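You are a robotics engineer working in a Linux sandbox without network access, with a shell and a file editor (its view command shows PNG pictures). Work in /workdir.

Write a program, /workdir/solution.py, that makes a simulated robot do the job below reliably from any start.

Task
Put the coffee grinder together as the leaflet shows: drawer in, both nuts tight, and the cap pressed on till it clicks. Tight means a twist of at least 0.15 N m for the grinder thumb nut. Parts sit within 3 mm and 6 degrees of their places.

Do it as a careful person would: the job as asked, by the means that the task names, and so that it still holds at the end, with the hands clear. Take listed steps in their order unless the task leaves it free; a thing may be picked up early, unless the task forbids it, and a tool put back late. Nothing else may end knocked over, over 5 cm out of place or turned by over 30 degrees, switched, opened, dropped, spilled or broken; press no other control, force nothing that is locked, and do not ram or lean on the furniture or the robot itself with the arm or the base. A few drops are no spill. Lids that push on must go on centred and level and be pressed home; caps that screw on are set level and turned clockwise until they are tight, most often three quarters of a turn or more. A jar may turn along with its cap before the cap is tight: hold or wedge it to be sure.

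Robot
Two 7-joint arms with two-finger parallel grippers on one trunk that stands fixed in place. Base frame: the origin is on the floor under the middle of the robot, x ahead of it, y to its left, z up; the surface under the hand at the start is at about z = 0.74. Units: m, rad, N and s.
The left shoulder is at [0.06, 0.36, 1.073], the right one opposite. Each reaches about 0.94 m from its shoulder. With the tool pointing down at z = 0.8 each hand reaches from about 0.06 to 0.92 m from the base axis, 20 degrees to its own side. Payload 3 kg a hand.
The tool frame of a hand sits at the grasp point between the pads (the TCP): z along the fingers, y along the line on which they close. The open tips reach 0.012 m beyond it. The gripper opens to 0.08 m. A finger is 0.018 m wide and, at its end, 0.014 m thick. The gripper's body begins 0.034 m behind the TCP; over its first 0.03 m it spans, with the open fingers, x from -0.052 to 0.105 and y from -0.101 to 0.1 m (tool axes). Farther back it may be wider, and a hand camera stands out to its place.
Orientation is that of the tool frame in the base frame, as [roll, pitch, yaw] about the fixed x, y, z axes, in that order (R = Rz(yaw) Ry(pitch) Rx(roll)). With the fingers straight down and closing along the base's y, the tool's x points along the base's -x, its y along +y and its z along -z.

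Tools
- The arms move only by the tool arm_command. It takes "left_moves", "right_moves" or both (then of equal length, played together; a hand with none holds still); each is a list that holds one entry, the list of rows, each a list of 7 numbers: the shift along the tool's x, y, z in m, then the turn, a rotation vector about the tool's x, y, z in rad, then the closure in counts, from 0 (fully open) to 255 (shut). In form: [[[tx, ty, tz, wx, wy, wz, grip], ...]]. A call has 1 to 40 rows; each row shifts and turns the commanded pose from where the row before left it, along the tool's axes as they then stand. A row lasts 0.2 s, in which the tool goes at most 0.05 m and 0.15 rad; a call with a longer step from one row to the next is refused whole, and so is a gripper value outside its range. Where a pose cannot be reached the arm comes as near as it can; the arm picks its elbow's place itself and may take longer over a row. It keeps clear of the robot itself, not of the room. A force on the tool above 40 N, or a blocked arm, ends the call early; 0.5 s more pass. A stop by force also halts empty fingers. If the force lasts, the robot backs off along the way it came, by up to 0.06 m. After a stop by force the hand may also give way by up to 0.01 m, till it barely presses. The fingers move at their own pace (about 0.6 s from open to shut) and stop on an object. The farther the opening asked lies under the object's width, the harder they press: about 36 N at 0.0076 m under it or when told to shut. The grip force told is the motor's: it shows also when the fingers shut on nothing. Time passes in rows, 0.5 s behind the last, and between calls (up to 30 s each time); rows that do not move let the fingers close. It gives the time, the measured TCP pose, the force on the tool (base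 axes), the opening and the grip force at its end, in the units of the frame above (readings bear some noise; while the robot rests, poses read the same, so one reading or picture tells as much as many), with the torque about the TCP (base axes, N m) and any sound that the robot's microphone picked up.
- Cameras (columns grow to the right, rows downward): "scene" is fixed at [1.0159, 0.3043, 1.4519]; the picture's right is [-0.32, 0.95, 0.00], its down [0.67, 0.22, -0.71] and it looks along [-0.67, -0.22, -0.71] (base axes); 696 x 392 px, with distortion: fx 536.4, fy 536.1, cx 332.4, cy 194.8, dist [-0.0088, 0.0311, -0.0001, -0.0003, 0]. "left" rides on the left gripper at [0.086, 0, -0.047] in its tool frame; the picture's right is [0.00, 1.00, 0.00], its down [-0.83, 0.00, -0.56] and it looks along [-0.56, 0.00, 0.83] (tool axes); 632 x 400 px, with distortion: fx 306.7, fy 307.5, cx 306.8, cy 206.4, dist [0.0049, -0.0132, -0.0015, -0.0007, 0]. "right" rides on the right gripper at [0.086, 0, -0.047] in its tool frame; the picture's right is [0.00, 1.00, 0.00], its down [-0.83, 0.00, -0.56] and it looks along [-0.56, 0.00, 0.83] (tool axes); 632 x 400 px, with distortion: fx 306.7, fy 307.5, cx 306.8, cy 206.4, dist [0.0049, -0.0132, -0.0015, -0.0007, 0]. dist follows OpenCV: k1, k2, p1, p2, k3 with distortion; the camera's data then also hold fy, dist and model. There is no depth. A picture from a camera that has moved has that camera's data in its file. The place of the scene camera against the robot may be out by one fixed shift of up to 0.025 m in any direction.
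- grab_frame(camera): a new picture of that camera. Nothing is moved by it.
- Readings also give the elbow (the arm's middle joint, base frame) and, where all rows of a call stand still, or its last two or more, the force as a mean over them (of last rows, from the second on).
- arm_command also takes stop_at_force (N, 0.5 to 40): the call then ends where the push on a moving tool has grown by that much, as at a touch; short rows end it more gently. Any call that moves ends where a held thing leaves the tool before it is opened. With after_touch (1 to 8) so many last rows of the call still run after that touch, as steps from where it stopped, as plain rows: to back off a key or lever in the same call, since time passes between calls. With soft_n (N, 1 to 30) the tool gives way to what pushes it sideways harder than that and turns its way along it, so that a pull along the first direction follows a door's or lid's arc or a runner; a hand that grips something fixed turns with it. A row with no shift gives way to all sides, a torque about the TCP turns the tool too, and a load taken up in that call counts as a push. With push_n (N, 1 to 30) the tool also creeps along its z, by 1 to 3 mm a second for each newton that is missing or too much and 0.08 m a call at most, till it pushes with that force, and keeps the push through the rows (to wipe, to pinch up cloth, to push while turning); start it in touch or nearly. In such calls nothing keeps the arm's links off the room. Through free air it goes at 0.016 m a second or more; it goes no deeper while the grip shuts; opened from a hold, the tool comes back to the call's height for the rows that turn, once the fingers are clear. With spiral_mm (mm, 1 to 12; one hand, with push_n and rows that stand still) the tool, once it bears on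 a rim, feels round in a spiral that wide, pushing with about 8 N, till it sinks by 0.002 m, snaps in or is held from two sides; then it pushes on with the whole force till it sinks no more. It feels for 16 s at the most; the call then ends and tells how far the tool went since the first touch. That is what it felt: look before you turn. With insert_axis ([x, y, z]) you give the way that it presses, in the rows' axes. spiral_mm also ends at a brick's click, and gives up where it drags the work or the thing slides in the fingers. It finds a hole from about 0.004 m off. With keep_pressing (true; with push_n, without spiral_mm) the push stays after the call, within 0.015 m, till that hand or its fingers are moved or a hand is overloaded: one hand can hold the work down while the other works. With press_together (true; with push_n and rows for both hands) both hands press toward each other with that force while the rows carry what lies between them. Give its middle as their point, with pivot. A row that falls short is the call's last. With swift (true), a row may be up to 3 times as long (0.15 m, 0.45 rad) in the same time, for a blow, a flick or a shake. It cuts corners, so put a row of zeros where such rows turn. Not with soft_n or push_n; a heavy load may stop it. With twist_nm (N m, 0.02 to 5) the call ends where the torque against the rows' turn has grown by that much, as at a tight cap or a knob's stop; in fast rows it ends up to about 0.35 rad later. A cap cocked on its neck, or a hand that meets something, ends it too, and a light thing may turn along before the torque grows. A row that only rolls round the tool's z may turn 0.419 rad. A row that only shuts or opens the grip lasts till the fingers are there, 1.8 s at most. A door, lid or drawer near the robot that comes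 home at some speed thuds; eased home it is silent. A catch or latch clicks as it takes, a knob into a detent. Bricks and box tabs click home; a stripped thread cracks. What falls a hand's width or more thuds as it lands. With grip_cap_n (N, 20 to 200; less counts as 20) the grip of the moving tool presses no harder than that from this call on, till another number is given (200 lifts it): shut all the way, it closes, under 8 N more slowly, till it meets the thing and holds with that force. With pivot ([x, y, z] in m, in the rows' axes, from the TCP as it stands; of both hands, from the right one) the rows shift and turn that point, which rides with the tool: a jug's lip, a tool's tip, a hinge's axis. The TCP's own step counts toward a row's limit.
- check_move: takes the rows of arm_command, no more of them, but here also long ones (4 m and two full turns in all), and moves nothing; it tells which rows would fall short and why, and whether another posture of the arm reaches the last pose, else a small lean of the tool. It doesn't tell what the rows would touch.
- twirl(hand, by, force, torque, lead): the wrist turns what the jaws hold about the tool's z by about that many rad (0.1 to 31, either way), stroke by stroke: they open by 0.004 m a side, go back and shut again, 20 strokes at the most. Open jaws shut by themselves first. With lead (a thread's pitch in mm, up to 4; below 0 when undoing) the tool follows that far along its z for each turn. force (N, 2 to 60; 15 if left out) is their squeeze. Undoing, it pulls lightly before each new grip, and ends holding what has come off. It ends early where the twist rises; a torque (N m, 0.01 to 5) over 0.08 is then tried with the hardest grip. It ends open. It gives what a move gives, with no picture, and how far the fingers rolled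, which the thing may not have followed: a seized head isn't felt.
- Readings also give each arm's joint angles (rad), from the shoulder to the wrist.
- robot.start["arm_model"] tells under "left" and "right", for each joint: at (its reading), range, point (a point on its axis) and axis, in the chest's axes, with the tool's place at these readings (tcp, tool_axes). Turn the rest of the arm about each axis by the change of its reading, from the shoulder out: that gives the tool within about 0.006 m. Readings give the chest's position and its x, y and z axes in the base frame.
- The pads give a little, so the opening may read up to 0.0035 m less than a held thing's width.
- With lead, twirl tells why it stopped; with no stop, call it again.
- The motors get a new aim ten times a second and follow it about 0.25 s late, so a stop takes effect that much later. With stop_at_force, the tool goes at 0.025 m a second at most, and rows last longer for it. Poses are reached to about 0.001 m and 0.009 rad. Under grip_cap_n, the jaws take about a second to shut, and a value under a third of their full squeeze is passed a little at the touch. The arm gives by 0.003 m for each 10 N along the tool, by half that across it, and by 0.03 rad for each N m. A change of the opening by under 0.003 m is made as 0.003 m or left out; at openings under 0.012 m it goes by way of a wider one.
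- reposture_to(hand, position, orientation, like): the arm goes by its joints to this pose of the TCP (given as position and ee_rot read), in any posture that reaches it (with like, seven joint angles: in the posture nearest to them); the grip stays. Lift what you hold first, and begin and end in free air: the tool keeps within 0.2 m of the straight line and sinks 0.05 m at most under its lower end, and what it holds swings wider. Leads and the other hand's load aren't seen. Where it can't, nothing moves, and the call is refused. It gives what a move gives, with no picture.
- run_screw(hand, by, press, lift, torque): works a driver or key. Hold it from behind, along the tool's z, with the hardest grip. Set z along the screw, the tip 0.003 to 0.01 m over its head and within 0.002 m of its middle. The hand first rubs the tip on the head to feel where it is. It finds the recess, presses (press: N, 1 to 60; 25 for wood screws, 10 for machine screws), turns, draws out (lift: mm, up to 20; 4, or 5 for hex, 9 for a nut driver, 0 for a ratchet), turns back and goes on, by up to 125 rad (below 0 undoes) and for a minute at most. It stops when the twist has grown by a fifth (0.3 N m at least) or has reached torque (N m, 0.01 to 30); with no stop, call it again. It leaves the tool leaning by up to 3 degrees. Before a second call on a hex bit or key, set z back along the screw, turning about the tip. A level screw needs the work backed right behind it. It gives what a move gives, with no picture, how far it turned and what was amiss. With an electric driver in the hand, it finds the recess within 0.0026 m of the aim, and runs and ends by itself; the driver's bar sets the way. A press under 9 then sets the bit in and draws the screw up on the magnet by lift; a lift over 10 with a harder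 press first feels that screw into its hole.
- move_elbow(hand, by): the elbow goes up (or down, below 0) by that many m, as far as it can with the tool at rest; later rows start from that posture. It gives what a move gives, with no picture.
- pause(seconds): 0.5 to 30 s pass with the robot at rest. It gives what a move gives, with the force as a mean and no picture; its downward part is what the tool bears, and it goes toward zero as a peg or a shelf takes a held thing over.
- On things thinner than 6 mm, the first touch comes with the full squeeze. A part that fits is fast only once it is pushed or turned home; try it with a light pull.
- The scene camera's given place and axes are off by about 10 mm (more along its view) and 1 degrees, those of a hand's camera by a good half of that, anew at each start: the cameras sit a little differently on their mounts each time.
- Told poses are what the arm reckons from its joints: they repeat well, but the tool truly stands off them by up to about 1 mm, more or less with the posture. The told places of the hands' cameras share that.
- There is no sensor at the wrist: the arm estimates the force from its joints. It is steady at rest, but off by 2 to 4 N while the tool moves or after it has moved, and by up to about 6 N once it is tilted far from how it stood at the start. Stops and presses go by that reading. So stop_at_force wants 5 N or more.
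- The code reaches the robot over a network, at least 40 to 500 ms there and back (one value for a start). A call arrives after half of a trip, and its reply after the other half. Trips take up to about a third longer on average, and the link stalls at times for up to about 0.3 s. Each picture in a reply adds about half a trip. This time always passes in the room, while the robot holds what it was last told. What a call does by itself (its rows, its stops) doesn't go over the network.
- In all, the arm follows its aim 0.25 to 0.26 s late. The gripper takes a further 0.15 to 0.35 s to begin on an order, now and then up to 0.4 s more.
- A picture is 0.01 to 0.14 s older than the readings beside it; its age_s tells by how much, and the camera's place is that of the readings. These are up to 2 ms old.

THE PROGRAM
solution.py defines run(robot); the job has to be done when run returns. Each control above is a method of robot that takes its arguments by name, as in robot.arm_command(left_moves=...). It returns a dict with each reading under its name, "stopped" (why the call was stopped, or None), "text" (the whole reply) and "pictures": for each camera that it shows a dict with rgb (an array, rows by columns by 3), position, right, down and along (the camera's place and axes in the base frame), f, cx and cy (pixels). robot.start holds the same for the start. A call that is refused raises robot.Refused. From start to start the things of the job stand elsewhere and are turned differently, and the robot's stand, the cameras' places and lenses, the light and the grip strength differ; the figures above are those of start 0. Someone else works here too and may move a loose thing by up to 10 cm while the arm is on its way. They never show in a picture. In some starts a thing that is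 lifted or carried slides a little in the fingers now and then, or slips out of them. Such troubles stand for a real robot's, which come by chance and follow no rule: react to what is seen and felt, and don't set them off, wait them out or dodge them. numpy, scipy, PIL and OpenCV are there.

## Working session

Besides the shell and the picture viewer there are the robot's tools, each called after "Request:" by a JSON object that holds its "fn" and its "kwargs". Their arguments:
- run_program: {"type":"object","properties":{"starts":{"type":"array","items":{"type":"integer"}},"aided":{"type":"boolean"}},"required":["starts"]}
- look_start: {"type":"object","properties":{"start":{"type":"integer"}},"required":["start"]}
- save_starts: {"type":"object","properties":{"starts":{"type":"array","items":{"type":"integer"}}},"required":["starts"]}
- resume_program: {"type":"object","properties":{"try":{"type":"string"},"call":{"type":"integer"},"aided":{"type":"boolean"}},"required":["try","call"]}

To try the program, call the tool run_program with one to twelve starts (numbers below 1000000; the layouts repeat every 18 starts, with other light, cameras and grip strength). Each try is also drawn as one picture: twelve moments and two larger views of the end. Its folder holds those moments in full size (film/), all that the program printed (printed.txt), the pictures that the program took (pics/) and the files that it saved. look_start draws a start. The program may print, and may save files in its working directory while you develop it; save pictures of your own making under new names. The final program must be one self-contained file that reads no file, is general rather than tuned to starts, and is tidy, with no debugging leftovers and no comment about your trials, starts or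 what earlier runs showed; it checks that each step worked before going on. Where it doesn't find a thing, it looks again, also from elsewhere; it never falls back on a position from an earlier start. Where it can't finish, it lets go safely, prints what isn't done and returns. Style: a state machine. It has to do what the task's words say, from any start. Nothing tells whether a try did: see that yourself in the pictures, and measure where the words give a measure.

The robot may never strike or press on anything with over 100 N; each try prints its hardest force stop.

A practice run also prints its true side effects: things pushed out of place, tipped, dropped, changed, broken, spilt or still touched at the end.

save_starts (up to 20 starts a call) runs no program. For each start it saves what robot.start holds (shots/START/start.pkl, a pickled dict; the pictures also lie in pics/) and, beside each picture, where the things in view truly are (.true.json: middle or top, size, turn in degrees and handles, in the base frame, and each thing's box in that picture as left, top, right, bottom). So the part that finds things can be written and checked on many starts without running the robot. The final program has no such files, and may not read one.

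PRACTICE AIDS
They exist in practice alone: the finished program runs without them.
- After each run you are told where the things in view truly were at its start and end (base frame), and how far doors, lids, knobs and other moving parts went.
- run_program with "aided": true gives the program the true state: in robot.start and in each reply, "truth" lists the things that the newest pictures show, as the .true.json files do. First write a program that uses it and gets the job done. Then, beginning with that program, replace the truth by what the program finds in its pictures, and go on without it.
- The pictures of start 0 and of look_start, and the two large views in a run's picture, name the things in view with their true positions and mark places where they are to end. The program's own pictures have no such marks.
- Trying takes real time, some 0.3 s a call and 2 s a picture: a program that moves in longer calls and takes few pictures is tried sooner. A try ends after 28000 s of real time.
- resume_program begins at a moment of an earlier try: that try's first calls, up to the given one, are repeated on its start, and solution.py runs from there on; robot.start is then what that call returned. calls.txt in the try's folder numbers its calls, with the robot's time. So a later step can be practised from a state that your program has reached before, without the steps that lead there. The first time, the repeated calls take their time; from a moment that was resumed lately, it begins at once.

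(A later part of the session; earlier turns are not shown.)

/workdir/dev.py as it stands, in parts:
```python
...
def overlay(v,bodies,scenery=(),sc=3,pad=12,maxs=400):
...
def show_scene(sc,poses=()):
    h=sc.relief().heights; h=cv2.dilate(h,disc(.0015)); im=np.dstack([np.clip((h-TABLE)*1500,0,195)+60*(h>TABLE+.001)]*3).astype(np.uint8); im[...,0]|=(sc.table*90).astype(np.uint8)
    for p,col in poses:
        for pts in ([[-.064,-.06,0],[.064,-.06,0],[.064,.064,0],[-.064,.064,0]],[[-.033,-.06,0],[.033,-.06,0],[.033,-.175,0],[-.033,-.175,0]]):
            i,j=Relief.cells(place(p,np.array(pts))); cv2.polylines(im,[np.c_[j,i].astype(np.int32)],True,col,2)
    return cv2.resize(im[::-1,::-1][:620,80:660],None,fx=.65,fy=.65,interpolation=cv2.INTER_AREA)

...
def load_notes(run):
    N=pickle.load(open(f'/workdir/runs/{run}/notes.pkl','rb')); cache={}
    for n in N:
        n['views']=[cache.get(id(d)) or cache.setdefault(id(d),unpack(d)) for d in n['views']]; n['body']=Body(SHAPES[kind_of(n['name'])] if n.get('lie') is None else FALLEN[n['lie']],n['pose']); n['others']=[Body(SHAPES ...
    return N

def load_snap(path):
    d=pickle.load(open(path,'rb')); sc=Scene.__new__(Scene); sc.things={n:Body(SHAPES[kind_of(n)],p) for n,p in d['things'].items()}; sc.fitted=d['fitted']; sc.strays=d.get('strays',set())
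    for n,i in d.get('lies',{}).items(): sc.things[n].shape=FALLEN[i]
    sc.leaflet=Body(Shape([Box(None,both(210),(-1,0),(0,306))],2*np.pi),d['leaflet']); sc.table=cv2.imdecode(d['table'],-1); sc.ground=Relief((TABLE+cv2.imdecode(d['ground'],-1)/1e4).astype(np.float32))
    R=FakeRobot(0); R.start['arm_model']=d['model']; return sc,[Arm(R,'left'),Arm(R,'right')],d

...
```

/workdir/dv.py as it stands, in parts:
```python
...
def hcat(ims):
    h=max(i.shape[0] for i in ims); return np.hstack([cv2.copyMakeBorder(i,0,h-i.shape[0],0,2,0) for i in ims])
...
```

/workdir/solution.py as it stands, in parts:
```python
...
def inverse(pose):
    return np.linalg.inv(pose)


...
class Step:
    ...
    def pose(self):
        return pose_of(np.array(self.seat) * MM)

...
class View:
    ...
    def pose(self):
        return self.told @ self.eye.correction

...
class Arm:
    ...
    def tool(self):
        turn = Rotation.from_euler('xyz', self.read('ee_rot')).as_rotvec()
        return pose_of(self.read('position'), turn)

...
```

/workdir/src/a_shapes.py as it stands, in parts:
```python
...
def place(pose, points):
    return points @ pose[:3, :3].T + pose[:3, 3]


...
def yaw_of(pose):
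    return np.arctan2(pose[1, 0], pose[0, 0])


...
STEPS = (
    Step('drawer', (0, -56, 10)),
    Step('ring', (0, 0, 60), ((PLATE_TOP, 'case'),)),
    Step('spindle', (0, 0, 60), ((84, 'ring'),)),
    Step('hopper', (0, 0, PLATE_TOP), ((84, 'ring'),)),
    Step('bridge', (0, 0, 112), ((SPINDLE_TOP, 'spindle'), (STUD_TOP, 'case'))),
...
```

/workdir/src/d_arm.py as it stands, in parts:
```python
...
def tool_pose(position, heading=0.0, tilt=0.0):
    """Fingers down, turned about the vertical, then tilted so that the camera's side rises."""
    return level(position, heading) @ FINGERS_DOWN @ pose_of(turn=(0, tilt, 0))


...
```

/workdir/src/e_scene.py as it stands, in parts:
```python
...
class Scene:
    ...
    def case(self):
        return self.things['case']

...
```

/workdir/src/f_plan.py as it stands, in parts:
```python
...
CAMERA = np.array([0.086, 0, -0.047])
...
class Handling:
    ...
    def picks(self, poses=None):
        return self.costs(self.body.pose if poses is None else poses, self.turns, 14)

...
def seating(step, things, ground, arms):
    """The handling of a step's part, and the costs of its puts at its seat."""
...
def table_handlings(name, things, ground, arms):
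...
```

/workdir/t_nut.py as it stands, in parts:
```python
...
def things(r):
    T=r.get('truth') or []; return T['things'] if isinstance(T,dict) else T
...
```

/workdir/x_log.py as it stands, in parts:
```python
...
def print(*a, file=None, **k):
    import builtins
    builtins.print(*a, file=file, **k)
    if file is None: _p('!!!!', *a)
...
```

```bash
cd /workdir; cat t_work.py; cat > t_a.py <<'E'
from dev import *
import os,re
for d in sorted(glob.glob('runs/0[12]*')):
    for f in sorted(glob.glob(d+'/snaps/*_slide_in.pkl'))[:1]:
        s=pickle.load(open(f,'rb')); print(d[5:],'cam y %.0f'%(place(s['plan']['grasp'],CAMERA)[1]*1e3),end='; ')
for h in (90,270): print(h,place(tool_pose((0,0,0),np.radians(h)),CAMERA))
N=load_notes('026_start62'); ims=[]
for n in N:
    if n['what']=='held' and n['name']=='crank' and n['call'] in (321,345,509): ims.append(overlay(n['views'][0],[n['body']],pad=40,maxs=420))
cv2.imwrite('v/a.png',hcat(ims))
E
OMP_NUM_THREADS=1 python3 - < t_a.py
```

```text
from dev import *
for s in sys.argv[1:]:
    sc=pickle.load(open(f'v/scene{s}.pkl','rb'))
    for n,b in sc.things.items(): b.shape=SHAPES[kind_of(n)]
    sc.strays=set(); R=FakeRobot(int(s)); arms=[Arm(R,'left'),Arm(R,'right')]; NOTES.clear(); t=time.time()
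    moves=plan_workplace(sc,arms); print(s,'%.1f'%min(x[3] for x in NOTES if x[0]=='place'),[n for n,g in moves],round(time.time()-t),flush=True)
    pickle.dump(moves,open(f'v/work{s}.pkl','wb'))
010_start0 cam y -66; 010_start4 cam y -66; 011_start0 cam y -66; 017_start49 cam y -66; 017_start50 cam y -66; 017_start51 cam y 98; 019_start52 cam y -66; 019_start53 cam y -66; 019_start57 cam y -74; 022_start54 cam y -66; 022_start55 cam y 98; 022_start75 cam y -74; 025_start2 cam y -66; 025_start6 cam y 106; 025_start7 cam y -66; 025_start8 cam y -66; 026_start56 cam y -66; 026_start58 cam y -66; 026_start59 cam y -74; 026_start6 cam y -66; 026_start62 cam y -66; 026_start63 cam y -74; 026_start64 cam y -66; 026_start65 cam y -66; 026_start66 cam y 98; 026_start68 cam y -66; 026_start70 cam y -66; 90 [-0.   -0.09  0.05]
270 [0.   0.09 0.05]
```

View /workdir/v/a.png

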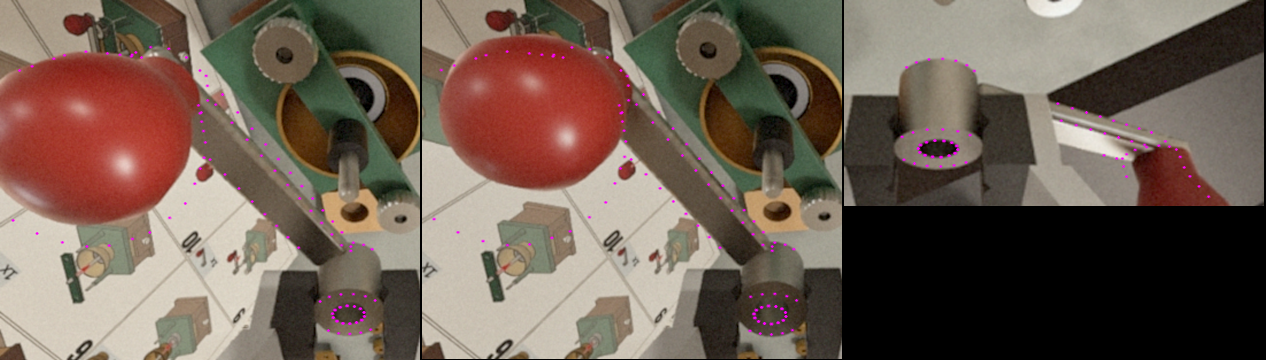

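```bash
cd /workdir; ./lg 026_start66 29 125 | grep -v "feel short\| miss \|elbow\|shift\|CHECK" | cut -c1-140 | head -50; for r in 017_start51 022_start55; do ./lg $r | grep -A3 "== slide_in" | cut -c1-140; done; cat > t_a.py <<'E'
from dev import *
sc,arms,d=load_snap('runs/026_start63/snaps/150_choose.pkl')
print({n:np.round(b.position*1e3)[:2].tolist() for n,b in sc.things.items()},np.degrees(yaw_of(sc.case.pose)))
step=STEPS[5]
way,puts=seating(step,sc.things,sc.ground,arms)
print(np.isfinite(puts).sum((1,2,3)),np.isfinite(way.picks()).sum((1,2,3)),[np.isfinite(w.picks()).sum((1,2,3)) for w in table_handlings('nut 1',sc.things,sc.ground,arms)])
im=show_scene(sc); sc0,_,_=load_snap('runs/026_start63/snaps/029_choose.pkl')
print({n:np.round(b.position*1e3)[:2].tolist() for n,b in sc0.things.items()})
cv2.imwrite('v/a.png',hcat([show_scene(sc0),im]))
E
OMP_NUM_THREADS=1 python3 - < t_a.py; grep "== pick\|plan " runs/026_start63/log.txt | head -8 | cut -c1-120
```

```text
31 == choose t 60.5 real 1100
31 == pick case t 60.5 real 1107
31 plan left tilt -0 tip 0 drop 0 cost 0.1 [542. -4. 740 0 0 6.3]
33 fit case 0.80 [565.2 -63.1 740.2 0 0 -8.7] | [-0.5 -0.9 -0.7] tilt 0 dyaw -0.3
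36 fit case 0.80 [565.2 -63.3 740.2 0 0 -8.7] | [-0.6 -0.7 -0.7] tilt 0 dyaw -0.3
39 == set_down case t 101.4 real 1175
41 held case 0.83 [-0.1 0.1 0.1 0 0 -0.] | [-1. 0 -0.4] tilt 0 dyaw -0.4
46 fit case 0.85 [542.5 -3.6 740.3 0 0 6.4] | [-0.3 -0.4 -0.8] tilt 0 dyaw -0.4
46 == choose case t 111.0 real 1206
46 == pick drawer t 111.0 real 1206
46 plan left tilt -0 tip 0 drop 0 cost 2.2 
48 fit drawer 0.82 [699.1 119.6 740.8 0 0 155.1] | [-0.6 -0.9 -0.5] tilt 0 dyaw -0.1
51 fit drawer 0.80 [699.1 119.8 740.5 0 -0.1 155.1] | [-0.6 -1.1 -0.3] tilt 0 dyaw -0.1
54 == slide_in drawer t 120.5 real 1231
57 held drawer 0.91 [0 0.1 0.1 -0.2 0 0.1] | [-0.2 0.3 0.1] tilt 0 dyaw -0.3
57 fit case 0.00 [542.5 -3.6 740.3 0 0 6.4] | [-0.3 -0.4 -0.8] tilt 0 dyaw -0.4
57 !!!! drawer: the case is not where it was
57 == recover drawer t 127.6 real 1256
62 fit case 0.00 [542.5 -3.6 740.3 0 0 6.4] | [-0.3 -0.4 -0.8] tilt 0 dyaw -0.4
62 == set_down drawer t 137.8 real 1292
64 held drawer 0.84 [0 0 -0.2 0.1 0 0.] | [-1. -0.7 -0.2] tilt 0 dyaw -0.2
69 fit drawer 0.80 [699.4 120.1 740.4 0 0 155.3] | [-1. -1.3 -0.2] tilt 0 dyaw -0.3
69 == survey drawer t 151.7 real 1336
96 == choose drawer t 205.9 real 1510
96 == pick drawer t 205.9 real 1512
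96 plan left tilt -0 tip 0 drop 0 cost 4.0 
100 fit drawer 0.79 [699.4 119.9 740.6 0 0 155.2] | [-0.9 -1.1 -0.4] tilt 0 dyaw -0.2
103 fit drawer 0.79 [699.4 119.8 740.4 0 -0.1 155.2] | [-1. -1.1 -0.2] tilt 0 dyaw -0.2
106 == slide_in drawer t 255.3 real 1605
108 held drawer 0.91 [0.2 0 0.1 -0.2 0 0.1] | [0.1 -0.2 -0.6] tilt 0 dyaw 0.6
108 fit case 0.00 [542.1 -3.4 740.3 0 0 6.2] | [0.1 -0.6 -0.8] tilt 0 dyaw -0.2
108 !!!! drawer: the case is not where it was
108 == recover drawer t 261.1 real 1622
115 fit case 0.43 [542. -3.3 740.3 0 0 6.4] | [0.2 -0.7 -0.8] tilt 0 dyaw -0.4
115 == slide_in drawer t 273.0 real 1661
118 held drawer 0.91 [0.1 0 0 0 0 0.] | [-0.4 -0.4 0.3] tilt 0 dyaw 0.5
118 fit case 0.00 [542. -3.3 740.3 0 0 6.4] | [0.2 -0.7 -0.8] tilt 0 dyaw -0.4
118 !!!! drawer: the case is not where it was
118 == recover drawer t 281.0 real 1681
125 fit case 0.30 [543.4 -4.1 740.3 0 0 7.7] | [-1.1 0.1 -0.8] tilt 0 dyaw -1.7
125 == set_down drawer t 293.0 real 1723
50 == slide_in drawer t 123.7 real 447
52 held drawer 0.83 [-0.2 -0.2 0.1 -0.1 0 0.1] | [0.6 0.8 -0.5] tilt 0 dyaw -0.0
52 fit case 0.93 [505.8 32.2 740.3 0 0 63.8] | [0 0.9 -0.8] tilt 0 dyaw 0.2
54 feel short -0.9 [0.5 0.4 -0.1] gap 54.0 z 45.2
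55 == slide_in drawer t 135.4 real 512
57 held drawer 0.85 [0.6 0.3 0 -0.2 0 0.1] | [-1.3 0.9 -0.3] tilt 0 dyaw -0.1
57 fit case 0.87 [577.9 -41. 740.2 0 0 -92.] | [-0.9 1.1 -0.7] tilt 0 dyaw 0.0
59 feel short 0.3 [-0.1 -0.2 0.2] gap 54.3 z 45.6
{'case': [602.0, 19.0], 'hopper': [602.0, 19.0], 'drawer': [606.0, 75.0], 'bridge': [602.0, 19.0], 'block': [730.0, -98.0], 'spindle': [602.0, 18.0], 'crank': [721.0, 31.0], 'ring': [601.0, 20.0], 'cap': [707.0, 125.0], 'spacer': [550.0, 182.0], 'nut 1': [477.0, -34.0], 'nut 2': [477.0, -34.0], 'rest': [493.0, -94.0]} 176.37275375682592
[42 42] [0 0] [array([0, 0])]
28 == pick case t 57.7 real 1199
28   plan left tilt -0 tip 0 drop 0 cost 0.1 [602.   20.  740.    0.    0.  176.3]
44 == pick drawer t 117.2 real 1344
44   plan left tilt -0 tip 0 drop 0 cost 0.6 
69 == pick ring t 157.4 real 1454
69   plan left tilt -0 tip 0 drop 0 cost 1.0 
88 == pick spindle t 185.5 real 1532
88   plan left tilt 15 tip 0 drop 0 cost 0.3 Traceback (most recent call last):
  File "<stdin>", line 7, in <module>
  File "/workdir/dev.py", line 50, in load_snap
    d=pickle.load(open(path,'rb')); sc=Scene.__new__(Scene); sc.things={n:Body(SHAPES[kind_of(n)],p) for n,p in d['things'].items()}; sc.fitted=d['fitted']; sc.strays=d.get('strays',set())
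                  ~~~~^^^^^^^^^^^
FileNotFoundError: [Errno 2] No such file or directory: 'runs/026_start63/snaps/029_choose.pkl'
```

View /workdir/v/a.png

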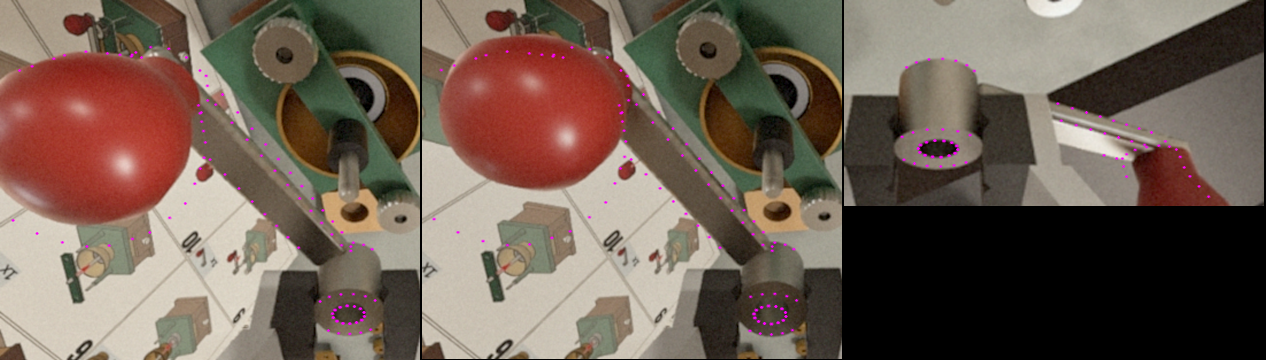

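```bash
cd /workdir; diff <(sed -n '/def slide_in/,/def push_drawer/p' src_bak5/g_job.py) <(sed -n '/def slide_in/,/def push_drawer/p' src/g_job.py); grep -A12 "def slide_in" runs/022_start55/solution.py | tail -9; cat > t_a.py <<'E'
from dev import *
N=load_notes('022_start55'); n=[n for n in N if n['call']==57 and n['name']=='case'][0]; v=n['views'][0]
print(place(inverse(n['pose']),v.tool[:3,3])*1e3, place(inverse(n['pose']),v.pose[:3,3])*1e3)
N=load_notes('026_start58'); n2=[n for n in N if n['what']=='held' and n['name']=='drawer'][0]; v2=n2['views'][0]
cv2.imwrite('v/a.png',hcat([v.rgb[...,::-1],v2.rgb[...,::-1]]))
s=pickle.load(open('runs/022_start55/snaps/055_slide_in.pkl','rb')); print(s['plan']['grasp'],s['plan']['put_turn'])
E
OMP_NUM_THREADS=1 python3 - < t_a.py
```

```text
        self.travel(drawer_at(-0.07, 0.15))      # from lower down, the drawer hides the case
        self.take_aim()
        self.travel(drawer_at(DRAWER_OUT, 0.03))
        if self.feel(drawer_at(DRAWER_OUT), 5 * MM) > 2 * MM:
            raise Trouble('the drawer met something before the case')
        self.sight()
        self.feel(drawer_at(DRAWER_OUT - 3 * MM))
        if self.feel(drawer_at(drawer_stop(self.plan.grasp))) > 3 * MM:
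[ -1.11  27.14 193.21] [ -2.03 118.22 244.5 ]
[[ 0.    1.   -0.    0.  ]
 [ 1.   -0.   -0.    0.01]
 [-0.    0.   -1.    0.03]
 [ 0.    0.    0.    1.  ]] [[1. 0. 0. 0.]
 [0. 1. 0. 0.]
 [0. 0. 1. 0.]
 [0. 0. 0. 1.]]
```

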